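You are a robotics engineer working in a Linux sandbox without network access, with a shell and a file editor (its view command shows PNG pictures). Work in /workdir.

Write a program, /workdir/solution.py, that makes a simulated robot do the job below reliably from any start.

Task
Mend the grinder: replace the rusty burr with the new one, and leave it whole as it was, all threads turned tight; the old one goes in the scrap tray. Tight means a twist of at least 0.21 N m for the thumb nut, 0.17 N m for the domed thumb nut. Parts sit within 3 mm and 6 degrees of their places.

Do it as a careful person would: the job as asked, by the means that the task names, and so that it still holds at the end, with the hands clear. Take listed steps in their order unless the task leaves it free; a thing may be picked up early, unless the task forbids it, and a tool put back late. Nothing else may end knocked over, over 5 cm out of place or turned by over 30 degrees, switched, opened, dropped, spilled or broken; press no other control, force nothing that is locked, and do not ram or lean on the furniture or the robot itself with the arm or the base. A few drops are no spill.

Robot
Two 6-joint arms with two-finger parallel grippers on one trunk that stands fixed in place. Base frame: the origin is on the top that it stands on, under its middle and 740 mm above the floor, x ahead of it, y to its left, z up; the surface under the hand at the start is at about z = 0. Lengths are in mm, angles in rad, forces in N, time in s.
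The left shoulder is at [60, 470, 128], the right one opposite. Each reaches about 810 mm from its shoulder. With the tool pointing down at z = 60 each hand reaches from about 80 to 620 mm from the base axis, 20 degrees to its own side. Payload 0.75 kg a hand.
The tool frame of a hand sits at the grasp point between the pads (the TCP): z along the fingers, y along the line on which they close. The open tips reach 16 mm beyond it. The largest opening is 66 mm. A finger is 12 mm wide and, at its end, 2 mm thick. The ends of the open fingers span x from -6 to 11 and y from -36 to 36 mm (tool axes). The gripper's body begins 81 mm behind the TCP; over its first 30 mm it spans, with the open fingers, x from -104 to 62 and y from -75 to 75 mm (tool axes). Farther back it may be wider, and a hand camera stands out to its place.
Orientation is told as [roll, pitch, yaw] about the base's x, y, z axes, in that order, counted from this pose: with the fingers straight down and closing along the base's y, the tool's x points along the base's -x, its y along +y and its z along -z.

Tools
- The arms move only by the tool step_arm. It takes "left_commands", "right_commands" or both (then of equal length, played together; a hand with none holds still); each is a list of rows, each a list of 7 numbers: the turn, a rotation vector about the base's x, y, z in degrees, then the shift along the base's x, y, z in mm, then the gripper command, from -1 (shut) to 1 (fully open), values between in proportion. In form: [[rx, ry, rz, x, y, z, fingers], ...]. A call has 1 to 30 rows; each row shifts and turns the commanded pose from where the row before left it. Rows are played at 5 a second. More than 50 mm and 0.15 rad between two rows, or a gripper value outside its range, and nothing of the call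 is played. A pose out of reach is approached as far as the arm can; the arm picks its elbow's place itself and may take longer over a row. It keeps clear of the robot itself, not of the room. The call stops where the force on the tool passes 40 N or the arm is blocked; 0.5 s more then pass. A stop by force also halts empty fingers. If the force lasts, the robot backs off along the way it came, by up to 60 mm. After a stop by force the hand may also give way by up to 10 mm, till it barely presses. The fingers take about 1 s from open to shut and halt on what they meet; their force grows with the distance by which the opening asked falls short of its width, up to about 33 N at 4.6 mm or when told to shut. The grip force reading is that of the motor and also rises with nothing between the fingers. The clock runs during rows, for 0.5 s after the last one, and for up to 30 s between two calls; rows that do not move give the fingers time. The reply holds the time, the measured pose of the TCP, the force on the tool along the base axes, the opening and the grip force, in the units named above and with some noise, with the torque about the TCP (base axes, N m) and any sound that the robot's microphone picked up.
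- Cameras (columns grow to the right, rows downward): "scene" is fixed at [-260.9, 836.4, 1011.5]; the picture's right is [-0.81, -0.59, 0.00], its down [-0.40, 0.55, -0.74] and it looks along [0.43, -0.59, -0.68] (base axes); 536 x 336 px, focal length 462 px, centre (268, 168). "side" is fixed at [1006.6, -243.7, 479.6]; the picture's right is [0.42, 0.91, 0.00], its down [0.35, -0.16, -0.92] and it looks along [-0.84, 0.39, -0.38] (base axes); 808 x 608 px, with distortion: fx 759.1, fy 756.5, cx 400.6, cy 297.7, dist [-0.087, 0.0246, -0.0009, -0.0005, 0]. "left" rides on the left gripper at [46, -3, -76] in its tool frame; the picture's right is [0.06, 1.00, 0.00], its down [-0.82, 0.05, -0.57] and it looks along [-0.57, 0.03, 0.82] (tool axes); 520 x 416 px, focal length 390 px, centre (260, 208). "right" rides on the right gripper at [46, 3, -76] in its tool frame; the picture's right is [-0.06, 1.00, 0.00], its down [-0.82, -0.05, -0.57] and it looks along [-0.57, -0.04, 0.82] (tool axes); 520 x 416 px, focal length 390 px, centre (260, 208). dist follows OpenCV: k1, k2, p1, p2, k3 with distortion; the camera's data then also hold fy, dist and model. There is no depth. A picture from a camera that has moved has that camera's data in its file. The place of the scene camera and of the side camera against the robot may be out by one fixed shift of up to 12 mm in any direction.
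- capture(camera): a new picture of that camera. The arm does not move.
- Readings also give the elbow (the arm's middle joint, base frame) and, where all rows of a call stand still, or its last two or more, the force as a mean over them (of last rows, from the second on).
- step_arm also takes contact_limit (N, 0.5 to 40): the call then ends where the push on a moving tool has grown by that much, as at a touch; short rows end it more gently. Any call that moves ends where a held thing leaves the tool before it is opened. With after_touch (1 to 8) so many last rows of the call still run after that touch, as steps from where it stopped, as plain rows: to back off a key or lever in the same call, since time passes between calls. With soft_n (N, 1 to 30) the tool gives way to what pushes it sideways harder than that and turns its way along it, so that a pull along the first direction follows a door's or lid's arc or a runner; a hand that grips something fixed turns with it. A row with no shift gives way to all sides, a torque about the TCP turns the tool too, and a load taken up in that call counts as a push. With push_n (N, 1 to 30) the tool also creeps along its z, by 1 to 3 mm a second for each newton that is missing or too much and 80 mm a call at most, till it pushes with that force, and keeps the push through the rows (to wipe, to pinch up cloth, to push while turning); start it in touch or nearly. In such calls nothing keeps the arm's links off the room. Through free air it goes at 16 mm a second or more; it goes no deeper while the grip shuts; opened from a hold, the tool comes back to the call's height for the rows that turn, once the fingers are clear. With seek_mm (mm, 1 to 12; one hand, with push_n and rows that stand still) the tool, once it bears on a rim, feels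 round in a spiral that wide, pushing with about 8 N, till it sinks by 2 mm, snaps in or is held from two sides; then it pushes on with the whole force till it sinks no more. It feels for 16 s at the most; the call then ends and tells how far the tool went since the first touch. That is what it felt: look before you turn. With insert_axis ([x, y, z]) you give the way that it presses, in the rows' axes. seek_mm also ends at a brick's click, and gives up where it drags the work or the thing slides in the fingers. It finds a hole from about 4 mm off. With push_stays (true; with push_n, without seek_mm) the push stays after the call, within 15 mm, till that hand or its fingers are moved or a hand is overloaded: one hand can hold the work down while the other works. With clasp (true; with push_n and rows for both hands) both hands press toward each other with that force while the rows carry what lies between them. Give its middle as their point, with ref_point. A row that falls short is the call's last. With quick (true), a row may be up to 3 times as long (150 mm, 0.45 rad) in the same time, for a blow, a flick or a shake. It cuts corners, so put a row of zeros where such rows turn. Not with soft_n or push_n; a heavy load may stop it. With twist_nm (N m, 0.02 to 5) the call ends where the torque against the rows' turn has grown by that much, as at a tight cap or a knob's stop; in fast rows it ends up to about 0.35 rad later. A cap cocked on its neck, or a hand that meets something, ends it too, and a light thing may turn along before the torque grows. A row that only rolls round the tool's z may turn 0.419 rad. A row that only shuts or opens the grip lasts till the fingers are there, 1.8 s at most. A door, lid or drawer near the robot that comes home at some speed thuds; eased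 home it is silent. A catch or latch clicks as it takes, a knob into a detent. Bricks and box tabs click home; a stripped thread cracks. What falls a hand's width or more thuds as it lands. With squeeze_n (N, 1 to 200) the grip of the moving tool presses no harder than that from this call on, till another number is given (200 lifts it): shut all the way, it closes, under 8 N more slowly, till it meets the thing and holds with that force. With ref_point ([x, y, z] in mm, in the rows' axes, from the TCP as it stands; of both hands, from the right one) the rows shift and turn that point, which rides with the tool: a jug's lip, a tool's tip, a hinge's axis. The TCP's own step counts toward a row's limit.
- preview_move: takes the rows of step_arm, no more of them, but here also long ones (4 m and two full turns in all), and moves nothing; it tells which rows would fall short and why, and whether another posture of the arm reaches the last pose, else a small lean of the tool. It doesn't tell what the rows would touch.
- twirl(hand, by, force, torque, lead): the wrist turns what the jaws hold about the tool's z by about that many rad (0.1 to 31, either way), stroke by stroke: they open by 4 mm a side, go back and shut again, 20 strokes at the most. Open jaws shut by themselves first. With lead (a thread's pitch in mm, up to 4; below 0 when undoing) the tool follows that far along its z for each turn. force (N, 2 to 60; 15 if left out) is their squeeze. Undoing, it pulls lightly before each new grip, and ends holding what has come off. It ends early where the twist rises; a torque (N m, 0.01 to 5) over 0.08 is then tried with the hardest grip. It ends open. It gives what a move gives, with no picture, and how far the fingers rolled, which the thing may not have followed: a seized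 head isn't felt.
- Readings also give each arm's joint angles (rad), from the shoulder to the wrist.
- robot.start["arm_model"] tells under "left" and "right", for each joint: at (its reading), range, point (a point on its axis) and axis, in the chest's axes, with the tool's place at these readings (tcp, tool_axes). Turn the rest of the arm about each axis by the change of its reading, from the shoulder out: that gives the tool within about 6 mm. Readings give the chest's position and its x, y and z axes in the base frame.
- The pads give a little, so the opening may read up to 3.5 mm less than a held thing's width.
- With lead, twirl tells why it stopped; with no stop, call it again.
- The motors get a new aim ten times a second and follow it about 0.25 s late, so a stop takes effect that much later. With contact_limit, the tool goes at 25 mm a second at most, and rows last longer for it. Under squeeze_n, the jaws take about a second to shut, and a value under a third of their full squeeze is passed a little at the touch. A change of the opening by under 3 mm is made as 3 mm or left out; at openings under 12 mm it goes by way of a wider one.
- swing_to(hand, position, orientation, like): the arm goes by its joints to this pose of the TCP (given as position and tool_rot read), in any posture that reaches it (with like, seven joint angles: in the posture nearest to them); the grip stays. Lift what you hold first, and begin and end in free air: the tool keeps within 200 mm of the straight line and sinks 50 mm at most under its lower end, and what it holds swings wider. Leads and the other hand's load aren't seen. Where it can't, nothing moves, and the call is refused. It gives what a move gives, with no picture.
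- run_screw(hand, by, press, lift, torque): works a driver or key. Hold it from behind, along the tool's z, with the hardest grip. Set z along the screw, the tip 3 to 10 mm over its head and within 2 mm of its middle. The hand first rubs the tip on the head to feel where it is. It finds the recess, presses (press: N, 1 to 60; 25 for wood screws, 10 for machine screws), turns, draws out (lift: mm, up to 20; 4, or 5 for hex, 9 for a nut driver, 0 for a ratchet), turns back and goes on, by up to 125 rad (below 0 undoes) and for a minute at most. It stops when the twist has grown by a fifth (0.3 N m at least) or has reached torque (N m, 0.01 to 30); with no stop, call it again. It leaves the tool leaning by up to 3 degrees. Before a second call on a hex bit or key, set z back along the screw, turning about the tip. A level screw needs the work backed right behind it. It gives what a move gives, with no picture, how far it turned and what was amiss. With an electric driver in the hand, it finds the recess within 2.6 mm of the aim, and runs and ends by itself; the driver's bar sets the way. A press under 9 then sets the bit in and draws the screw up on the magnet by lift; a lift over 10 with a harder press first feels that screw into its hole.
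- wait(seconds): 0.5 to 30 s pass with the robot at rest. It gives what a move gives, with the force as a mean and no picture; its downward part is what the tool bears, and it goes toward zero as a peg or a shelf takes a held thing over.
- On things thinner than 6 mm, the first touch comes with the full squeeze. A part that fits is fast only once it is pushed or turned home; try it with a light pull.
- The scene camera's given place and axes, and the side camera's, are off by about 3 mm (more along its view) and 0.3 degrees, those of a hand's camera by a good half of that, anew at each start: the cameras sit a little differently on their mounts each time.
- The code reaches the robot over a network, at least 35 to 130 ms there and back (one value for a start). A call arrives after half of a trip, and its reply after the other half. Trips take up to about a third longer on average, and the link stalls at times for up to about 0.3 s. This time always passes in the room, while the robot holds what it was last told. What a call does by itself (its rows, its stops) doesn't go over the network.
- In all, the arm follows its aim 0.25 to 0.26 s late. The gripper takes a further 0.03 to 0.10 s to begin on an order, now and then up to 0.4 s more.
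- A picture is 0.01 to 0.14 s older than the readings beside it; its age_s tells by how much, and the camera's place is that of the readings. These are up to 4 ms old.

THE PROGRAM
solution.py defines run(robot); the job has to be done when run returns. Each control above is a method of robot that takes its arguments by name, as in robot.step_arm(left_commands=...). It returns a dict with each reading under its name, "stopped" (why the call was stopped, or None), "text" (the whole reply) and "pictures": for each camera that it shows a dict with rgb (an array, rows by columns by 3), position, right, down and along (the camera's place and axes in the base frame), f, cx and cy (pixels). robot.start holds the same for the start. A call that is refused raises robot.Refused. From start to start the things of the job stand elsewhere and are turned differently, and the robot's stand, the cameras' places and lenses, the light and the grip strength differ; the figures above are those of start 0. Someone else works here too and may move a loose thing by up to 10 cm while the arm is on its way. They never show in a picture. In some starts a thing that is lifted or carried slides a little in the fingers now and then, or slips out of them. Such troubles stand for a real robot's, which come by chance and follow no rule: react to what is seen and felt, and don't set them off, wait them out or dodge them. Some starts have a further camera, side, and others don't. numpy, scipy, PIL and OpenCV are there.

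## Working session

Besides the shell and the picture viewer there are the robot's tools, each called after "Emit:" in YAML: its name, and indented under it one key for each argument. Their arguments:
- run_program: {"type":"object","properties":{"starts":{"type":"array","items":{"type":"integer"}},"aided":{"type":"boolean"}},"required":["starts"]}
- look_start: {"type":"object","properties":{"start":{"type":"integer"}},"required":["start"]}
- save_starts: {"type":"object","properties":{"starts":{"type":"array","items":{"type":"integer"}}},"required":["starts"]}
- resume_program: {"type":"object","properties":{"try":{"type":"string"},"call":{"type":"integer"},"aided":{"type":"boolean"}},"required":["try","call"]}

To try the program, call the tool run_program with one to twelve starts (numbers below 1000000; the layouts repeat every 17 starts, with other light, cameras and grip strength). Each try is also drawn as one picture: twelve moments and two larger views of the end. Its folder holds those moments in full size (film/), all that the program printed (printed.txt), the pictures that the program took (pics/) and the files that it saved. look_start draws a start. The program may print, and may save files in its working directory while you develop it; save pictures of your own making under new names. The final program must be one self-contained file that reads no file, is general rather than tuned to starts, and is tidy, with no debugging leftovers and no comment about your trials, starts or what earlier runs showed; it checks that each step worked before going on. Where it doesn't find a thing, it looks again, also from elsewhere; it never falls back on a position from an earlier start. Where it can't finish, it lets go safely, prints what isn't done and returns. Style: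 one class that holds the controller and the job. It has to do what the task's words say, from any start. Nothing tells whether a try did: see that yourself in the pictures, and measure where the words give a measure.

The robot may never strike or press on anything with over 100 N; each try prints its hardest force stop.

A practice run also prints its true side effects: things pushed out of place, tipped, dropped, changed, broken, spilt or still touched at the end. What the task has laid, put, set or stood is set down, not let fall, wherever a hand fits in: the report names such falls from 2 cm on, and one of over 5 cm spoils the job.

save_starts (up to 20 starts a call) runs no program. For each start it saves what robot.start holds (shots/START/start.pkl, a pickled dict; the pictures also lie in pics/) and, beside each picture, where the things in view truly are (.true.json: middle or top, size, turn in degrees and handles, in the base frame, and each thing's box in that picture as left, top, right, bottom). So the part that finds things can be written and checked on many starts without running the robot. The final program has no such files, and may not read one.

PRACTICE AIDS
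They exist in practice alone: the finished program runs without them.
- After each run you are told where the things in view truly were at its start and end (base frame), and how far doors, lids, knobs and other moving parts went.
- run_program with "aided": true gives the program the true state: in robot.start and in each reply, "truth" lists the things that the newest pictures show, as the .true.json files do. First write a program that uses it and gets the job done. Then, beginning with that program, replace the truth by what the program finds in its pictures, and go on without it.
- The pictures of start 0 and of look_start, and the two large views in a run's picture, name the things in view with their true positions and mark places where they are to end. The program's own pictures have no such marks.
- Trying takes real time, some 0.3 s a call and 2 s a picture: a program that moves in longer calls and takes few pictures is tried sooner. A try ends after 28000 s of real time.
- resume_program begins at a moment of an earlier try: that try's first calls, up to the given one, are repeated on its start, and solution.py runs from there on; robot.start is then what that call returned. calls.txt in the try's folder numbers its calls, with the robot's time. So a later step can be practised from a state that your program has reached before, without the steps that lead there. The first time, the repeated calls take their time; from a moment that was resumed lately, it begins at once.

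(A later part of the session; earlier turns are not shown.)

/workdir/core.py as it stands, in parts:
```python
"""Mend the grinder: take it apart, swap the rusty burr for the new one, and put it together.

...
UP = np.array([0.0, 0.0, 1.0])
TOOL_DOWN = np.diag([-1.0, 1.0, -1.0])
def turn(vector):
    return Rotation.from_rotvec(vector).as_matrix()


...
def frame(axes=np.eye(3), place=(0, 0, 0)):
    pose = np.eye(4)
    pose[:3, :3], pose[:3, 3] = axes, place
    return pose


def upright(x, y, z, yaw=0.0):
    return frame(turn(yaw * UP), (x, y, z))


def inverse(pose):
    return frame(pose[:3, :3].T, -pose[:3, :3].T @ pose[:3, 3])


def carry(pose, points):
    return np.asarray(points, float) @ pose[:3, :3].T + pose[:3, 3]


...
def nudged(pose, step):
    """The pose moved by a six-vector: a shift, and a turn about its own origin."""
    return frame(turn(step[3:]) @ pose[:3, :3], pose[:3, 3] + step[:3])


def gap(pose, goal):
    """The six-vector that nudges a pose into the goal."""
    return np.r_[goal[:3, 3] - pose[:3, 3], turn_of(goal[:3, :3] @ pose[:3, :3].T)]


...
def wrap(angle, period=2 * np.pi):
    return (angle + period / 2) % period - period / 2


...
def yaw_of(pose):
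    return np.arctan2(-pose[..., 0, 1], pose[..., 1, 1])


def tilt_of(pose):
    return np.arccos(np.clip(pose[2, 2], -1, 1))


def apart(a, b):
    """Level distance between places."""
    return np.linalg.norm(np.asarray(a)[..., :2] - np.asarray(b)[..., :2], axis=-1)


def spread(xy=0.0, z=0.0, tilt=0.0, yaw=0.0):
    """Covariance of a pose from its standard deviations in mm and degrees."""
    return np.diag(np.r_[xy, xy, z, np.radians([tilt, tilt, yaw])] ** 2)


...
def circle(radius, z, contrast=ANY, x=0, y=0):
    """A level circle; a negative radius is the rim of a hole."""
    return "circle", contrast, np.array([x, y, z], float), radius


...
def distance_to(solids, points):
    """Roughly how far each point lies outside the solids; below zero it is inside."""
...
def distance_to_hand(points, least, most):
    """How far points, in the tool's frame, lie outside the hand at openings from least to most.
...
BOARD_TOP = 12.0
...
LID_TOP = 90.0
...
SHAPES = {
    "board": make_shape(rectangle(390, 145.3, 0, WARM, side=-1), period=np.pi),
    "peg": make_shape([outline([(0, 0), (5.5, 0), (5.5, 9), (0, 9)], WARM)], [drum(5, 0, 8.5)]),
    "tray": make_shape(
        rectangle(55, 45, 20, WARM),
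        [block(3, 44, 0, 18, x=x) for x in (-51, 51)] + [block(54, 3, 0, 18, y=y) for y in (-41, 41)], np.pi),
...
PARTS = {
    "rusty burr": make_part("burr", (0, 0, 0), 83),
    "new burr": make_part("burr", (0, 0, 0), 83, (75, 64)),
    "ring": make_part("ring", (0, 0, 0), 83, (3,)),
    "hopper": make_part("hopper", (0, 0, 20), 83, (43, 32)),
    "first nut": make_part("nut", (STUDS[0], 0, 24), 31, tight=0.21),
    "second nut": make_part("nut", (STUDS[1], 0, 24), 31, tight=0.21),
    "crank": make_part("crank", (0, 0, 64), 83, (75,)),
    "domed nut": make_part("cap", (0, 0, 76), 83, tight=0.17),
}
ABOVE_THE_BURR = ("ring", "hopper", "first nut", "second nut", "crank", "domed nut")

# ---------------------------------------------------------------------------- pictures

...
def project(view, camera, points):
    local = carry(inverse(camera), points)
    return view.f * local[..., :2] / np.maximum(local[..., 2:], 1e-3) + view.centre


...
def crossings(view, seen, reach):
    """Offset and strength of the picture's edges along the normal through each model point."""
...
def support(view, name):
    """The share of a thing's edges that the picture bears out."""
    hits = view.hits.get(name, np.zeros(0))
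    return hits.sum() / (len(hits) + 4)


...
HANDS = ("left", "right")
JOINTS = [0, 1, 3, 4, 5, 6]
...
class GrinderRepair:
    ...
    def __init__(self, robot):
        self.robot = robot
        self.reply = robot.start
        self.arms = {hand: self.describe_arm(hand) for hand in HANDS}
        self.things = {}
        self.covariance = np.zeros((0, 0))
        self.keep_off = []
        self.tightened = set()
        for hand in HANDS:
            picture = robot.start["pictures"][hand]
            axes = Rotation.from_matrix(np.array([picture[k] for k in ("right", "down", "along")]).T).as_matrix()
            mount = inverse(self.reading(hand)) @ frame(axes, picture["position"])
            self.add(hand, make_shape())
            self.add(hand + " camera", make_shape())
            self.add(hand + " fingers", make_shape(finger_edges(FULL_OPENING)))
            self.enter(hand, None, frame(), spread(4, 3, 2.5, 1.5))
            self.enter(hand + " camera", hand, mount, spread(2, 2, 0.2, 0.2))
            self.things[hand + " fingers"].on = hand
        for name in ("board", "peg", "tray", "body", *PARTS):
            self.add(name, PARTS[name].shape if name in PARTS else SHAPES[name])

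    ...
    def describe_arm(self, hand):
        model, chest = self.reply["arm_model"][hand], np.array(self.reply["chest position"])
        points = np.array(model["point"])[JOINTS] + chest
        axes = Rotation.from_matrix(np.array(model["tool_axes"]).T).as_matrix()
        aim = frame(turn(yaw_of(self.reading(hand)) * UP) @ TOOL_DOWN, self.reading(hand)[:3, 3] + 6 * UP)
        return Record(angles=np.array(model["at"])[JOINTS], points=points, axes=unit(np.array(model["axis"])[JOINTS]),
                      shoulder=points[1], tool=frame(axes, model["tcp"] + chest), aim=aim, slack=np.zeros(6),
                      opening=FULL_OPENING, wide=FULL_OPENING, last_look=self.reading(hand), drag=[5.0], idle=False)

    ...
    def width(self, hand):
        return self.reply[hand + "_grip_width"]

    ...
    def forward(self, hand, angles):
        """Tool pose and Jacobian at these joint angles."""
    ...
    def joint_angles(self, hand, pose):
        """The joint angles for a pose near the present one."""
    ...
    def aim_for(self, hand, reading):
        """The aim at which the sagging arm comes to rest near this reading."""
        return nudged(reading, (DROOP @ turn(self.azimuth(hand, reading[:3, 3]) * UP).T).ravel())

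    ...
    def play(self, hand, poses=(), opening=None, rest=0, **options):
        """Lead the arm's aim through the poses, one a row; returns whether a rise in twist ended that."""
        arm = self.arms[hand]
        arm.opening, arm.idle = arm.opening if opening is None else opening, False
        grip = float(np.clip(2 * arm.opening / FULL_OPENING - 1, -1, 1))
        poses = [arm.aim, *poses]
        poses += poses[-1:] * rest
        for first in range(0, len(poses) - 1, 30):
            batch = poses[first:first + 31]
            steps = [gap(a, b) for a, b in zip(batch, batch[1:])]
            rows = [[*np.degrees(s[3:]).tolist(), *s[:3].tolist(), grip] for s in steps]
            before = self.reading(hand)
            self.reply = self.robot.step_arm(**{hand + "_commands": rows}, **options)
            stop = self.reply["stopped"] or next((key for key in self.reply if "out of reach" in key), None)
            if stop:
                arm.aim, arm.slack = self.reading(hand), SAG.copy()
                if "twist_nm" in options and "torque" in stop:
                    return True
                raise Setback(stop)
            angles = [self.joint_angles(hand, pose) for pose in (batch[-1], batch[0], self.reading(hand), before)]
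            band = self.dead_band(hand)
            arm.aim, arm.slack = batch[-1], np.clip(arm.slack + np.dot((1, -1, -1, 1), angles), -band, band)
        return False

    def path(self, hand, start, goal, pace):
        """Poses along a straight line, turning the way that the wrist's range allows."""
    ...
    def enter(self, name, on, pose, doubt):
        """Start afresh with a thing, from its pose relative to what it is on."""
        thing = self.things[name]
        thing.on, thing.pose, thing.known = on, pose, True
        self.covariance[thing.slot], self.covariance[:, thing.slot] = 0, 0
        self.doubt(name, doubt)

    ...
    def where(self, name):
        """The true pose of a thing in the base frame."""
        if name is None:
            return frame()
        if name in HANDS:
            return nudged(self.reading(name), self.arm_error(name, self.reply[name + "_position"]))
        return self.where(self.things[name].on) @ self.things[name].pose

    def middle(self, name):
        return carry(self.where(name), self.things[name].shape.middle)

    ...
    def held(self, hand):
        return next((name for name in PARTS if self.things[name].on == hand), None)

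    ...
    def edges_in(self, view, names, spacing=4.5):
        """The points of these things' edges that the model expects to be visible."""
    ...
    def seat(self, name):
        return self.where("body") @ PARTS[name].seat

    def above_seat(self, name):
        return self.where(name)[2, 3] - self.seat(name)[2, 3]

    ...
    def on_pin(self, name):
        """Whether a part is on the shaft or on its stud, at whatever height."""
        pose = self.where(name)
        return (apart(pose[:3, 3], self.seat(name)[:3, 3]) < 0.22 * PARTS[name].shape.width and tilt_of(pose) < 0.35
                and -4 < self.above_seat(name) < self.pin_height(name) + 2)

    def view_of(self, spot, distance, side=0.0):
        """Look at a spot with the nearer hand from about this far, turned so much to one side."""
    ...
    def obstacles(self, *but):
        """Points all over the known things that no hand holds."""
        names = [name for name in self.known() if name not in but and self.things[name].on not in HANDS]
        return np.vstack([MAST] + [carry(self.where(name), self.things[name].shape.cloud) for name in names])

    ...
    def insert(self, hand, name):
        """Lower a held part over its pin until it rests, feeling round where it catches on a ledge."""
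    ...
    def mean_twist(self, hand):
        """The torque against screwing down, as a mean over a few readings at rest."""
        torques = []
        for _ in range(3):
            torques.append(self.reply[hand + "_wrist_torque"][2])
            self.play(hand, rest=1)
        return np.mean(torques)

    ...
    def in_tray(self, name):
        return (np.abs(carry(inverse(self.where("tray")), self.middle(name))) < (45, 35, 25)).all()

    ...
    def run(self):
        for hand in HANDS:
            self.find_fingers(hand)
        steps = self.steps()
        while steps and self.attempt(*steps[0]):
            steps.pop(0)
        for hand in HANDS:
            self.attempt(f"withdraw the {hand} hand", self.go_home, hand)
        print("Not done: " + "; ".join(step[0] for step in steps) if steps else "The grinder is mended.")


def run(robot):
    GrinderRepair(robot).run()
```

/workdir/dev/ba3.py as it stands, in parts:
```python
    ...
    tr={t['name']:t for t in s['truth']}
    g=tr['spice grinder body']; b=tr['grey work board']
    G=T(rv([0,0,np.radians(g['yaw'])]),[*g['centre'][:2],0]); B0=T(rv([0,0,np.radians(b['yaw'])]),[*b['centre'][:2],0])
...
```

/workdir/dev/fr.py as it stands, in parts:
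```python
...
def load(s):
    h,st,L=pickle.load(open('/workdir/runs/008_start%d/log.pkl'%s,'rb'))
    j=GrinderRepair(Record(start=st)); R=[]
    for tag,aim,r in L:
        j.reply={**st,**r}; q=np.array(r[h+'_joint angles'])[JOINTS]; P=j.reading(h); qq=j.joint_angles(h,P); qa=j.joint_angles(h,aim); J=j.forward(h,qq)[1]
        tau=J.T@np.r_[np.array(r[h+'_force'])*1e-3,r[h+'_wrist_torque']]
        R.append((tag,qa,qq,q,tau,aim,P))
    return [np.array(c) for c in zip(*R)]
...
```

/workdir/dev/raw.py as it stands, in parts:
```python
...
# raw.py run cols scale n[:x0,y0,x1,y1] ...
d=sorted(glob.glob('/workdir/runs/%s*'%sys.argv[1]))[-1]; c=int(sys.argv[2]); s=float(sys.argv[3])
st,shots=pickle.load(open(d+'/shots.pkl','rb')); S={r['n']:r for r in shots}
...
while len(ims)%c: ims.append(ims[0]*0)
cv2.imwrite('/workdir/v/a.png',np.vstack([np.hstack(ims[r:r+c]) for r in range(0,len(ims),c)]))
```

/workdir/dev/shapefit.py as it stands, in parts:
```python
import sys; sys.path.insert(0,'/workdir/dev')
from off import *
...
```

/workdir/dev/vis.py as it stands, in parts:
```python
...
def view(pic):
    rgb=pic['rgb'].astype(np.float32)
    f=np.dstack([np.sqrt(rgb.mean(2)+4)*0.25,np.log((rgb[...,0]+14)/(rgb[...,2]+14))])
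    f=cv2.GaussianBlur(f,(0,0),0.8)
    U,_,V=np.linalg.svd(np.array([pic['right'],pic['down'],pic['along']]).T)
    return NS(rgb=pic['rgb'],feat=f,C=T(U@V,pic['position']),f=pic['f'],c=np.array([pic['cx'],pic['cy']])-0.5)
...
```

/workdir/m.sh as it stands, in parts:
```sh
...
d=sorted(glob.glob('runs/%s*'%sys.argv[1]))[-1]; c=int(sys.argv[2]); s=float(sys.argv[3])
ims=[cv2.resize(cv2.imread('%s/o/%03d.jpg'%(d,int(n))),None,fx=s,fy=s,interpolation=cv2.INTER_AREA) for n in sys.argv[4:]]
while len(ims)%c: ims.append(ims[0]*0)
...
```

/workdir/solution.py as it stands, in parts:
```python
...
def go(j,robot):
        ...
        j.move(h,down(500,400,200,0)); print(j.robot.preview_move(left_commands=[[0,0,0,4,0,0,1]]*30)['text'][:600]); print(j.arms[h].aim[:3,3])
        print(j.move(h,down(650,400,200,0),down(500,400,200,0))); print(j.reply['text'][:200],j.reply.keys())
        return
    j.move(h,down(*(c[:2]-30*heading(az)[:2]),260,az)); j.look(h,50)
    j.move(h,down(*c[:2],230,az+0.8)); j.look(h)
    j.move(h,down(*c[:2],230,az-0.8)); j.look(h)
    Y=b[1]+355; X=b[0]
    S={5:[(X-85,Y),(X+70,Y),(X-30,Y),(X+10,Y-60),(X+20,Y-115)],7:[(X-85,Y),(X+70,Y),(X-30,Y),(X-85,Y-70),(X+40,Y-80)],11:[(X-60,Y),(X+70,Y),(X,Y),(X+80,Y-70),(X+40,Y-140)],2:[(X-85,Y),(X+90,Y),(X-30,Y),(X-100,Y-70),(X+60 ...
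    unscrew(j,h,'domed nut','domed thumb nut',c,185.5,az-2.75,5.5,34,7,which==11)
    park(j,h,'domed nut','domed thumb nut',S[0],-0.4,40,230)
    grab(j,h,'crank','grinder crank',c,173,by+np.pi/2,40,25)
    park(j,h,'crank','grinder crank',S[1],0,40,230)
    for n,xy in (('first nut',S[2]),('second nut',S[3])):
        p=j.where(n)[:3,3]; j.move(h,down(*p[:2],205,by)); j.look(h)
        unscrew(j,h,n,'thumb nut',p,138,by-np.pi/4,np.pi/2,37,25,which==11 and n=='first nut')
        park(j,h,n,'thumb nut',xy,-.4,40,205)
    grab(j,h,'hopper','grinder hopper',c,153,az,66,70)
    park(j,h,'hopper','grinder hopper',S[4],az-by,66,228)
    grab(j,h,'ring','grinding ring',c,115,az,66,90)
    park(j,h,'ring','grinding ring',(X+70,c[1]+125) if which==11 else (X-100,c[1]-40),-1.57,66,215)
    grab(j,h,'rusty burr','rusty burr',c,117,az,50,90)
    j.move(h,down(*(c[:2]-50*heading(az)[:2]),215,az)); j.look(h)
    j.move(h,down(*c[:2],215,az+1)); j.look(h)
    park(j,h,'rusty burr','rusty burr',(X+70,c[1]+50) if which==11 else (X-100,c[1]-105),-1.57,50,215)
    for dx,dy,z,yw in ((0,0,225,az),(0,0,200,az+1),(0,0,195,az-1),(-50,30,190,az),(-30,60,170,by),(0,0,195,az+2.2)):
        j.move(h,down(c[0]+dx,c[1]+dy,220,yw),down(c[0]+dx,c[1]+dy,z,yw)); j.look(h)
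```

```bash
cd /workdir && cp dev/off.py old/off.py && cat > dev/dbg.py <<'E'
import sys,pickle,os,time,glob,traceback,shutil
for k in ('OMP_NUM_THREADS','OPENBLAS_NUM_THREADS','MKL_NUM_THREADS'): os.environ[k]='1'
sys.path.insert(0,'/workdir')
from core import *
import core
cv2.setNumThreads(1)
np.set_printoptions(precision=2,suppress=True,linewidth=200)
TRUE={'body':'spice grinder body','new burr':'new burr','rusty burr':'rusty burr','ring':'grinding ring','hopper':'grinder hopper','crank':'grinder crank','first nut':'thumb nut','second nut':'thumb nut','domed nut':'domed thumb nut','tray':'scrap tray','board':'grey work board'}
def overlay(job,view,names=None,s=1.5,gamma=0.65):
    im=cv2.resize((255*(view.rgb[:,:,::-1]/255.)**gamma).astype(np.uint8),None,fx=s,fy=s,interpolation=cv2.INTER_CUBIC)
    names=names or job.known()
    if not names: return im
    seen=job.edges_in(view,names)
    if len(seen.points):
        off,st=crossings(view,seen,4); hit=(st*np.exp(-off**2/2)).sum(1)>0.25
        for p,k in zip(seen.pixels,hit): cv2.circle(im,tuple(int(round(a*16)) for a in (p+.5)*s-.5),13,(0,255,0) if k else (0,0,255),-1,cv2.LINE_AA,4)
    return im
def snapshot(job):
    return dict(reply={k:v for k,v in job.reply.items() if k not in('pictures','text','arm_model')},things={n:(t.on,t.pose.copy(),t.known) for n,t in job.things.items()},cov=job.covariance.astype(np.float32))
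def f1(v): return '['+' '.join('%.1f'%a for a in v)+']'
class Spy:
    def __init__(s,robot): s.r=robot; s.calls=0; s.truth=None; s.start=robot.start; s.Refused=robot.Refused; s.wait=0
    def call(s,name,**k):
        t=time.time(); s.calls+=1
        try: r=getattr(s.r,name)(**k)
        finally: s.wait+=time.time()-t
        if r.get('truth'): s.truth=r['truth']
        return r
    def step_arm(s,**k): s.last=k; return s.call('step_arm',**k)
    def capture(s,**k): return s.call('capture',**k)
class Halt(BaseException): pass
def brief(a):
    if isinstance(a,np.ndarray): return f1(a[:3,3]) if a.shape==(4,4) else f1(a) if a.ndim==1 else '..'
    if isinstance(a,float): return '%.2f'%a
    if isinstance(a,(str,int,bool,type(None))): return str(a)
    if isinstance(a,tuple): return '('+','.join(map(brief,a))+')'
    return '_'
def traced(name):
    def f(s,*a,**k):
        s.log('> %s(%s)'%(name,', '.join(map(brief,a)))); s.depth+=1
        try: r=getattr(GrinderRepair,name)(s,*a,**k)
        except Setback as e:
            s.flush()
            if not hasattr(e,'told'): e.told=1; s.log('!! SETBACK %s'%e)
            raise
        finally: s.depth-=1
        if r is not None and not isinstance(r,Record): s.log('< %s = %s'%(name,brief(r)))
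        return r
    return f
class Dev(GrinderRepair):
    limit=4500; until=None; most_setbacks=12
    def __init__(s,robot):
        s.n=0; s.depth=0; s.view=None; s.out=open('log.txt','w',buffering=1); s.t0=time.time(); s.done=0; s.setbacks=0
        for d in 'os': os.makedirs(d,exist_ok=True)
        shutil.copy('/workdir/core.py','core_used.py')
        robot=Spy(robot)
        if robot.start['clock']>1:
            key='%.1f_%.1f'%(robot.start['clock'],robot.start['left_position'][0]+robot.start['right_position'][1])
            p=sorted(glob.glob('/workdir/runs/*/ckpt_*_%s.pkl'%key))[0]; c=pickle.load(open(p,'rb'))
            super().__init__(Record(start=c['start'])); s.robot=robot; s.reply=robot.start; robot.start=c['start']; robot.calls=c['calls']
            for n,(on,pose,known) in c['things'].items(): t=s.things[n]; t.on,t.pose,t.known=on,pose,known
            s.covariance=c['cov'].astype(float)
            for h in HANDS: s.arms[h].__dict__.update(c['arms'][h].__dict__)
            s.__dict__.update(c['more']); s.resumed=True; print('resumed',p)
        else: super().__init__(robot); s.resumed=False
        pickle.dump(dict(robot.start),open('s/start.pkl','wb'))
    def log(s,t): s.out.write('%6.1f %s%s\n'%(s.reply['clock'],' '*s.depth,t))
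    def find_fingers(s,hand):
        if not s.resumed: super().find_fingers(hand)
    def as_view(s,hand,picture):
        s.flush()
        v=super().as_view(hand,picture); s.n+=1; v.n=s.n; v.rec=dict(n=s.n,hand=hand,picture=picture,before=snapshot(s),truth=s.robot.truth); s.view=v; v.depth=s.depth; return v
    def errors(s,v):
        out=[]
        for n,tn in TRUE.items():
            T=[t for t in v.rec['truth'] or () if t['name']==tn]
            if T and s.things[n].known and len(v.hits.get(n,()))>8 and (n=='body' or s.things[n].on!='body' or n==getattr(s,'focus',0) ) and n!='board':
                m=s.middle(n); t=min(T,key=lambda t:np.linalg.norm(t['centre']-m)); e=m-t['centre']
                if n=='body': e=s.where(n)[:3,3]-np.r_[t['centre'][:2],90]
                if n in('body',getattr(s,'focus',0)) or np.linalg.norm(e)>3:
                    per=s.things[n].shape.period
                    out.append('%s%s'%(n,f1(e))+(' y%.1f'%np.degrees(wrap(yaw_of(s.where(n))-np.radians(t['yaw']),per)) if per else '')+(' t%.0f/%.0f'%(np.degrees(tilt_of(s.where(n))),t.get('tilt',0)) if n!='body' else ''))
        return '  ERR '+'; '.join(out) if out else ''
    def flush(s):
        v,s.view=s.view,None
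        if v is None: return
        v.rec['after']=snapshot(s); pickle.dump(v.rec,open('s/%03d.pkl'%v.n,'wb'))
        im=overlay(s,v); cv2.putText(im,'%d %s t=%.0f'%(v.n,v.hand,s.reply['clock']),(5,18),0,0.6,(0,255,255),1); cv2.imwrite('o/%03d.jpg'%v.n,im,[1,90])
        e=gap(frame(),s.things[v.hand].pose)
        s.log('#%d %s arm%s%s '%(v.n,v.hand[0],f1(e[:3]),f1(np.degrees(e[3:])))+' '.join('%s:%d/%.2f'%(k.replace(' ','_'),len(a),support(v,k)) for k,a in v.hits.items() if len(a))+s.errors(v))
    def play(s,hand,poses=(),opening=None,rest=0,**k):
        s.flush()
        if s.reply['clock']>s.limit: raise Halt('time')
        try: return super().play(hand,poses,opening,rest,**k)
        finally:
            r=s.reply; w=s.where(hand)
            extra=[l[:150] for l in r['text'].split('\n') if l and not l.startswith(('left','right','chest','clock','stops so far'))]
            s.log('. %s%d %s y%.0f l%.0f F%s T%.2f w%.1f%s %s'%(hand[0],len(poses)+rest,f1(w[:3,3]),np.degrees(yaw_of(w)),180-np.degrees(tilt_of(w)),f1(r[hand+'_force']),r[hand+'_wrist_torque'][2],r[hand+'_grip_width'],' '+str({a:round(float(b),2) for a,b in k.items()}) if k else '',extra or ''))
    def match(s,view,name,poses,reach):
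        t=time.process_time(); r=super().match(view,name,poses,reach)
        s.log('match %s n=%d reach %d %.1fs: '%(name,len(poses),reach,time.process_time()-t)+' '.join('%.2f%s'%(g.score,f1(carry(g.pose,s.things[name].shape.middle))) for g in r[:3])); return r
    def plan(s,name,target):
        t=time.process_time(); r=super().plan(name,target)
        if r: w=s.where(name)@r[1]; s.log('plan %s %.1fs: %s yaw %.0f lean %.0f'%(name,time.process_time()-t,r[0],np.degrees(yaw_of(w)),180-np.degrees(tilt_of(w))))
        else: s.log('plan %s %.1fs: none'%(name,time.process_time()-t))
        return r
    def steps(s): return super().steps()[s.done:s.until]
    def recover(s):
        s.setbacks+=1
        if s.setbacks>s.most_setbacks: raise Halt('setbacks')
        return traced('recover')(s)
    def attempt(s,text,step,*a):
        s.flush(); s.focus=a[0] if a else None
        if s.robot.calls:
            if not text.startswith('withdraw'): s.play('left',rest=1) if not s.arms['left'].idle else s.play('right',rest=1) if not s.arms['right'].idle else None
            key='%.1f_%.1f'%(s.reply['clock'],s.reply['left_position'][0]+s.reply['right_position'][1])
            more={k:v for k,v in s.__dict__.items() if k in('keep_off','tightened','done','n') or k in getattr(s,'KEEP',())}
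            pickle.dump(dict(snapshot(s),start=dict(s.robot.start),arms=s.arms,more=more,calls=s.robot.calls),open('ckpt_%02d_%s.pkl'%(s.done,key),'wb'))
        s.log('==== step %d call %d wall %.0f cpu %.0f: %s'%(s.done,s.robot.calls,time.time()-s.t0,time.process_time(),text))
        r=super().attempt(text,step,*a); s.done+=1
        return r
    def go(s):
        try: s.run()
        except Halt as e: print('HALT',e)
        except Exception: t=traceback.format_exc(); s.log(t); print('CRASH step',s.done,t[-500:])
        finally:
            s.flush(); t='END steps %d clock %.0f calls %d pics %d wall %.0f cpu %.0f'%(s.done,s.reply['clock'],s.robot.calls,s.n,time.time()-s.t0,time.process_time()); s.log(t); print(t)
for n in 'search examine view_of find_grinder find_board follow forget go_home travel approach take lift sink let_go set_down bring insert stroke_range unscrew screw_on tighten back_off put_away lower_away settle bed_down'.split():
    if hasattr(GrinderRepair,n): setattr(Dev,n,traced(n))
E
cat > dev/off.py <<'E'
import sys,glob; sys.path.insert(0,'/workdir/dev')
from dbg import *
def folder(run): return sorted(glob.glob('/workdir/runs/%s'%run) or glob.glob('/workdir/runs/%s*'%run))[-1]
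def record(run,n): return pickle.load(open(folder(run)+'/s/%03d.pkl'%n,'rb'))
def restore(run,n,when='after',cls=GrinderRepair):
    st=pickle.load(open(folder(run)+'/s/start.pkl','rb')); r=record(run,n); snap=r[when]
    j=cls(Record(start=st)); j.reply=snap['reply']
    for name,(on,pose,known) in snap['things'].items():
        t=j.things[name]; t.on,t.pose,t.known=on,pose.copy(),known
    j.covariance=snap['cov'].astype(float)
    v=j.as_view(r['hand'],r['picture']); v.truth=r['truth']
    return j,v
def ray(j,v,uv,name):
    cam=inverse(j.where(name))@j.where(v.hand+' camera')
    return cam[:3,3],cam[:3,:3]@np.r_[(np.array(uv,float)-v.centre)/v.f,1]
def on_plane(j,v,uv,name,z):
    e,d=ray(j,v,uv,name); return e+d*(z-e[2])/d[2]
def zoom(j,v,names,centre,half,s):
    c=project(v,j.where(v.hand+' camera'),centre); x0,y0=np.clip(np.round(c-half).astype(int),0,v.size-2*np.array(half)*np.ones(2,int))
    hx,hy=np.array(half)*np.ones(2,int)
    im=cv2.resize((255*(v.rgb[y0:y0+2*hy,x0:x0+2*hx,::-1]/255.)**.65).astype(np.uint8),None,fx=s,fy=s,interpolation=cv2.INTER_CUBIC)
    if names:
        seen=j.edges_in(v,names,spacing=3.5)
        for p in seen.pixels: cv2.circle(im,tuple(int(round(a*16)) for a in (p-(x0,y0)+.5)*s-.5),14,(0,255,0),-1,cv2.LINE_AA,4)
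    cv2.putText(im,'%d,%d'%(x0,y0),(4,16),0,.5,(0,255,255),1)
    return im
def sheet(ims,c):
    H=max(i.shape[0] for i in ims); W=max(i.shape[1] for i in ims)
    ims=[np.pad(i,((0,H-i.shape[0]),(0,W-i.shape[1]),(0,0))) for i in ims]
    while len(ims)%c: ims.append(ims[0]*0)
    cv2.imwrite('/workdir/v/a.png',np.vstack([np.hstack(ims[r:r+c]) for r in range(0,len(ims),c)]))
E
cat > dev/fake.py <<'E'
# kinematic stand-in, to shake down planning and the flow of the job
import sys,json; sys.path.insert(0,'/workdir/dev')
from dbg import *
class Rf(Exception): pass
class Robot:
    Refused=Rf
    def __init__(s,n): s.start=pickle.load(open('/workdir/shots/%d/start.pkl'%n,'rb'))
    def step_arm(s,**k):
        j=s.j; h=[h for h in HANDS if h+'_commands' in k][0]; rows=np.array(k[h+'_commands']); r=dict(j.reply); r.pop('pictures',0)
        assert len(rows)<=30 and np.linalg.norm(rows[:,3:6],axis=1).max()<=50, ('row',np.linalg.norm(rows[:,3:6],axis=1).max())
        aim=j.arms[h].aim; r['stopped']=None; name=j.focus
        for row in rows:
            t=np.radians(row[:3]); roll=np.linalg.norm(np.cross(t,aim[:3,2]))<1e-3
            assert np.linalg.norm(t)<=(0.419 if roll else 0.15),('turn',t)
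            aim=nudged(aim,np.r_[row[3:6],t]); p=nudged(aim,-gap(aim,j.aim_for(h,aim)))
            j.reply=r
            q=j.joint_angles(h,p); a=np.zeros(7); a[JOINTS]=q; r[h+'_joint angles']=a
            if np.linalg.norm(gap(j.forward(h,q)[0],p)[:3])>8: j.log('IK MISS %s'%f1(gap(j.forward(h,q)[0],p)))
            cloud=j.obstacles(name); d=distance_to_hand(carry(inverse(p),cloud),r[h+'_grip_width'],r[h+'_grip_width']).min()
            if d<0: j.log('HIT %.1f %s'%(d,f1(p[:3,3])))
            if j.held(h) and not j.on_pin(name):
                pp=p@j.things[name].pose; d=distance_to(j.things[name].shape.solids,carry(inverse(pp),cloud)).min()
                if d<0 and apart(pp[:3,3],j.seat(name)[:3,3])>2: j.log('HIT load %.1f %s'%(d,f1(p[:3,3])))
        r[h+'_position']=p[:3,3]; r[h+'_tool_rot']=Rotation.from_matrix(p[:3,:3]@TOOL_DOWN.T).as_euler('xyz')
        r[h+'_grip_width']=(rows[-1,6]+1)*33 or PARTS[name].shape.width; r['clock']+=len(rows)*.2+.7; r[h+'_force']=[0,0,4]; r[h+'_wrist_torque']=[0,0,0]; r['text']=''
        if j.held(h):
            pts=carry(j.where(name),j.things[name].shape.cloud); z=pts[:,2].min()
            if j.on_pin(name): pen=(6 if PARTS[name].tight else 0)-j.above_seat(name)
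            else: pen=12+4*j.in_tray(name)-z
            if pen>0.3: r[h+'_force']=[0,0,20]; r[h+'_position']=p[:3,3]+pen*UP; j.arms[h].slack*=0
        elif name in PARTS and PARTS[name].tight and j.done>7 and j.above_seat(name)<.2 and rows[-1,6]==-1:
            r[h+'_wrist_torque']=[0,0,.4]
            if 'twist_nm' in k: r['stopped']='torque'
        return r
class Fake(Dev):
    def dead_band(s,hand): return np.zeros(6)
    def look(s,hand,*w): s.looks+=1; return Record(hits={})
    def find_fingers(s,h): pass
    def survey(s):
        tr={t['name']:t for t in s.truth}
        g=tr['spice grinder body']; b=tr['grey work board']; t=tr['scrap tray']; n=tr['new burr']
        s.enter('body',None,upright(*g['centre'][:2],LID_TOP,np.radians(g['yaw'])),spread())
        s.enter('board',None,upright(*b['centre'][:2],BOARD_TOP,np.radians(b['yaw'])),spread())
        s.enter('tray',None,upright(*t['centre'][:2],BOARD_TOP,np.radians(t['yaw'])),spread())
        R=frame(turn((0,-np.radians(n['tilt']),0)))
        s.enter('new burr',None,frame(place=n['centre'])@R@frame(place=(0,0,-13)),spread())
        for n in ('rusty burr',*ABOVE_THE_BURR): s.enter(n,'body',PARTS[n].seat,spread())
        s.keep_off=[carry(s.where('new burr'),SHAPES['peg'].cloud)]
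        for spot,d,side in ((s.middle('hopper'),260,0),(s.middle('new burr'),200,.9),(s.middle('tray'),250,-.9)): assert s.view_of(spot,d,side)
    def search(s,name,around,*a,**k):
        s.things[name].known=True; p=s.where(name)
        s.things[name].pose=upright(*p[:2,3],12,yaw_of(p)); return True
for n in map(int,sys.argv[1:]):
    d='/tmp/fake/%d'%n; os.makedirs(d,exist_ok=True); os.chdir(d)
    r=Robot(n); j=Fake(r); r.j=j; j.looks=0; j.most_setbacks=3; j.truth={t['name']:t for f in glob.glob('/workdir/shots/%d/pics/*.true.json'%n) for t in (lambda a:a if isinstance(a,list) else a['things'])(json.load(open(f)))}.values()
    print('---',n); j.go(); print('looks',j.looks,'hits',open('log.txt').read().count('HIT'),'ik',open('log.txt').read().count('IK MISS'))
E
ls shots/0 shots/0/pics; head -c 600 shots/0/pics/*scene.true.json; python3 dev/fake.py 0
```

```text
shots/0:
pics
start.pkl

shots/0/pics:
000_left.json
000_left.png
000_left.true.json
000_right.json
000_right.png
000_right.true.json
000_scene.json
000_scene.png
000_scene.true.json
000_side.json
000_side.png
000_side.true.json
{"time_s": 0.0, "things": [{"name": "spice grinder body", "centre": [303.0, -10.0, 92.0], "size": [180.0, 120.0, 161.0], "yaw": -91.0, "tilt": 0, "foot_top_z": [12.0, 173.0], "box": [248, 151, 314, 209]}, {"name": "new burr", "centre": [251.0, 347.0, 25.0], "size": [34.0, 34.0, 26.0], "yaw": -138.0, "tilt": 0, "foot_top_z": [12.0, 38.0], "box": [212, 261, 226, 276]}, {"name": "grinding ring", "centre": [303.0, -10.0, 100.0], "size": [54.0, 54.0, 20.0], "yaw": -91.0, "tilt": 0, "foot_top_z": [90.0, 110.0], "box": [278, 164, 291, 170]}, {"name": "grinder hopper", "centre": [303.0, -10.0, 130.0],--- 0
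The grinder is mended.
END steps 18 clock 1201 calls 685 pics 0 wall 22 cpu 22
looks 218 hits 9 ik 0
```

```bash
cd /workdir && (python3 dev/fake.py 1 2 3 4 5 6 7 8 > /tmp/f1.txt 2>&1 & python3 dev/fake.py 9 10 11 12 13 14 15 16 > /tmp/f2.txt 2>&1; wait); cat /tmp/f1.txt /tmp/f2.txt; grep -E "====|HIT|plan " /tmp/fake/0/log.txt
```

```text
--- 1
The grinder is mended.
END steps 18 clock 1170 calls 661 pics 0 wall 28 cpu 27
looks 209 hits 9 ik 0
--- 2
The grinder is mended.
END steps 18 clock 1192 calls 695 pics 0 wall 28 cpu 50
looks 214 hits 9 ik 0
--- 3
The grinder is mended.
END steps 18 clock 1210 calls 720 pics 0 wall 34 cpu 75
looks 209 hits 9 ik 0
--- 4
The grinder is mended.
END steps 18 clock 1196 calls 673 pics 0 wall 27 cpu 100
looks 211 hits 9 ik 0
--- 5
The grinder is mended.
END steps 18 clock 1198 calls 703 pics 0 wall 26 cpu 123
looks 212 hits 9 ik 0
--- 6
The grinder is mended.
END steps 18 clock 1193 calls 690 pics 0 wall 24 cpu 145
looks 207 hits 10 ik 0
--- 7
The grinder is mended.
END steps 18 clock 1242 calls 729 pics 0 wall 32 cpu 173
looks 225 hits 9 ik 0
--- 8
The grinder is mended.
END steps 18 clock 1183 calls 669 pics 0 wall 27 cpu 195
looks 213 hits 9 ik 0
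--- 9
The grinder is mended.
END steps 18 clock 1200 calls 679 pics 0 wall 22 cpu 23
looks 214 hits 9 ik 0
--- 10
The grinder is mended.
END steps 18 clock 1198 calls 676 pics 0 wall 28 cpu 48
looks 217 hits 9 ik 0
--- 11
The grinder is mended.
END steps 18 clock 1202 calls 681 pics 0 wall 30 cpu 69
looks 214 hits 9 ik 0
--- 12
The grinder is mended.
END steps 18 clock 1178 calls 671 pics 0 wall 27 cpu 91
looks 213 hits 9 ik 0
--- 13
The grinder is mended.
END steps 18 clock 1270 calls 742 pics 0 wall 31 cpu 118
looks 229 hits 9 ik 0
--- 14
The grinder is mended.
END steps 18 clock 1196 calls 683 pics 0 wall 24 cpu 141
looks 216 hits 9 ik 0
--- 15
The grinder is mended.
END steps 18 clock 1190 calls 675 pics 0 wall 27 cpu 165
looks 214 hits 10 ik 0
--- 16
The grinder is mended.
END steps 18 clock 1194 calls 679 pics 0 wall 27 cpu 188
looks 214 hits 9 ik 0
   0.0 ==== step 0 call 0 wall 0 cpu 0: find the things
  17.3 ==== step 1 call 7 wall 0 cpu 1: take off the domed nut
 116.9 ==== step 2 call 55 wall 2 cpu 3: take off the crank
 116.9  plan crank 0.1s: right yaw -1 lean 0
 150.5 ==== step 3 call 77 wall 3 cpu 4: take off the second nut
 288.8 ==== step 4 call 166 wall 5 cpu 5: take off the first nut
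 427.4 ==== step 5 call 254 wall 7 cpu 7: take off the hopper
 427.4  plan hopper 0.1s: right yaw 74 lean 15
 472.5 ==== step 6 call 281 wall 8 cpu 8: take off the ring
 472.5  plan ring 0.1s: right yaw 59 lean 5
 516.9 ==== step 7 call 309 wall 9 cpu 9: put the rusty burr in the tray
 516.9  plan rusty burr 0.1s: right yaw 59 lean 0
 561.9 ==== step 8 call 337 wall 10 cpu 10: put on the new burr
 561.9  plan new burr 0.9s: left yaw -30 lean 5
 630.9 ==== step 9 call 381 wall 12 cpu 12: put on the ring
 630.9  plan ring 0.3s: right yaw -0 lean 0
 694.0 ==== step 10 call 420 wall 13 cpu 13: put on the hopper
 694.0  plan hopper 0.3s: left yaw -75 lean 15
 757.8 ==== step 11 call 460 wall 14 cpu 15: put on the first nut
 757.8  plan first nut 0.0s: left yaw -45 lean 0
 880.5 ==== step 12 call 523 wall 16 cpu 17: put on the second nut
 880.5  plan second nut 0.0s: right yaw 45 lean 0
1030.2 ==== step 13 call 600 wall 18 cpu 19: put on the crank
1030.2  plan crank 0.0s: right yaw 90 lean 0
1071.9 ==== step 14 call 627 wall 19 cpu 20: put on the domed nut
1071.9  plan domed nut 0.3s: right yaw 60 lean 0
1176.3   HIT -0.8 [302.1 -11.8 180.0]
1176.3   HIT -0.8 [302.1 -11.8 180.0]
1177.4   HIT -0.8 [302.1 -11.8 180.0]
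1178.3   HIT -0.8 [302.1 -11.8 180.0]
1179.2   HIT -0.8 [302.1 -11.8 180.0]
1180.1   HIT -0.8 [302.1 -11.8 180.0]
1180.1   HIT -0.8 [302.1 -11.8 180.0]
1181.2  HIT -0.8 [302.1 -11.8 180.0]
1182.1  HIT -0.8 [302.1 -11.8 180.0]
1186.5 ==== step 15 call 681 wall 22 cpu 22: check the work
1197.6 ==== step 16 call 684 wall 22 cpu 22: withdraw the left hand
1197.6 ==== step 17 call 684 wall 22 cpu 22: withdraw the right hand
```

```bash
cd /workdir && cat > solution.py <<'E'
import sys; sys.path.insert(0,'/workdir/dev')
from dbg import *
def run(robot):
    Dev.until=1; Dev.limit=300; Dev.most_setbacks=2
    Dev(robot).go()
E
```

```text
(no output)
```

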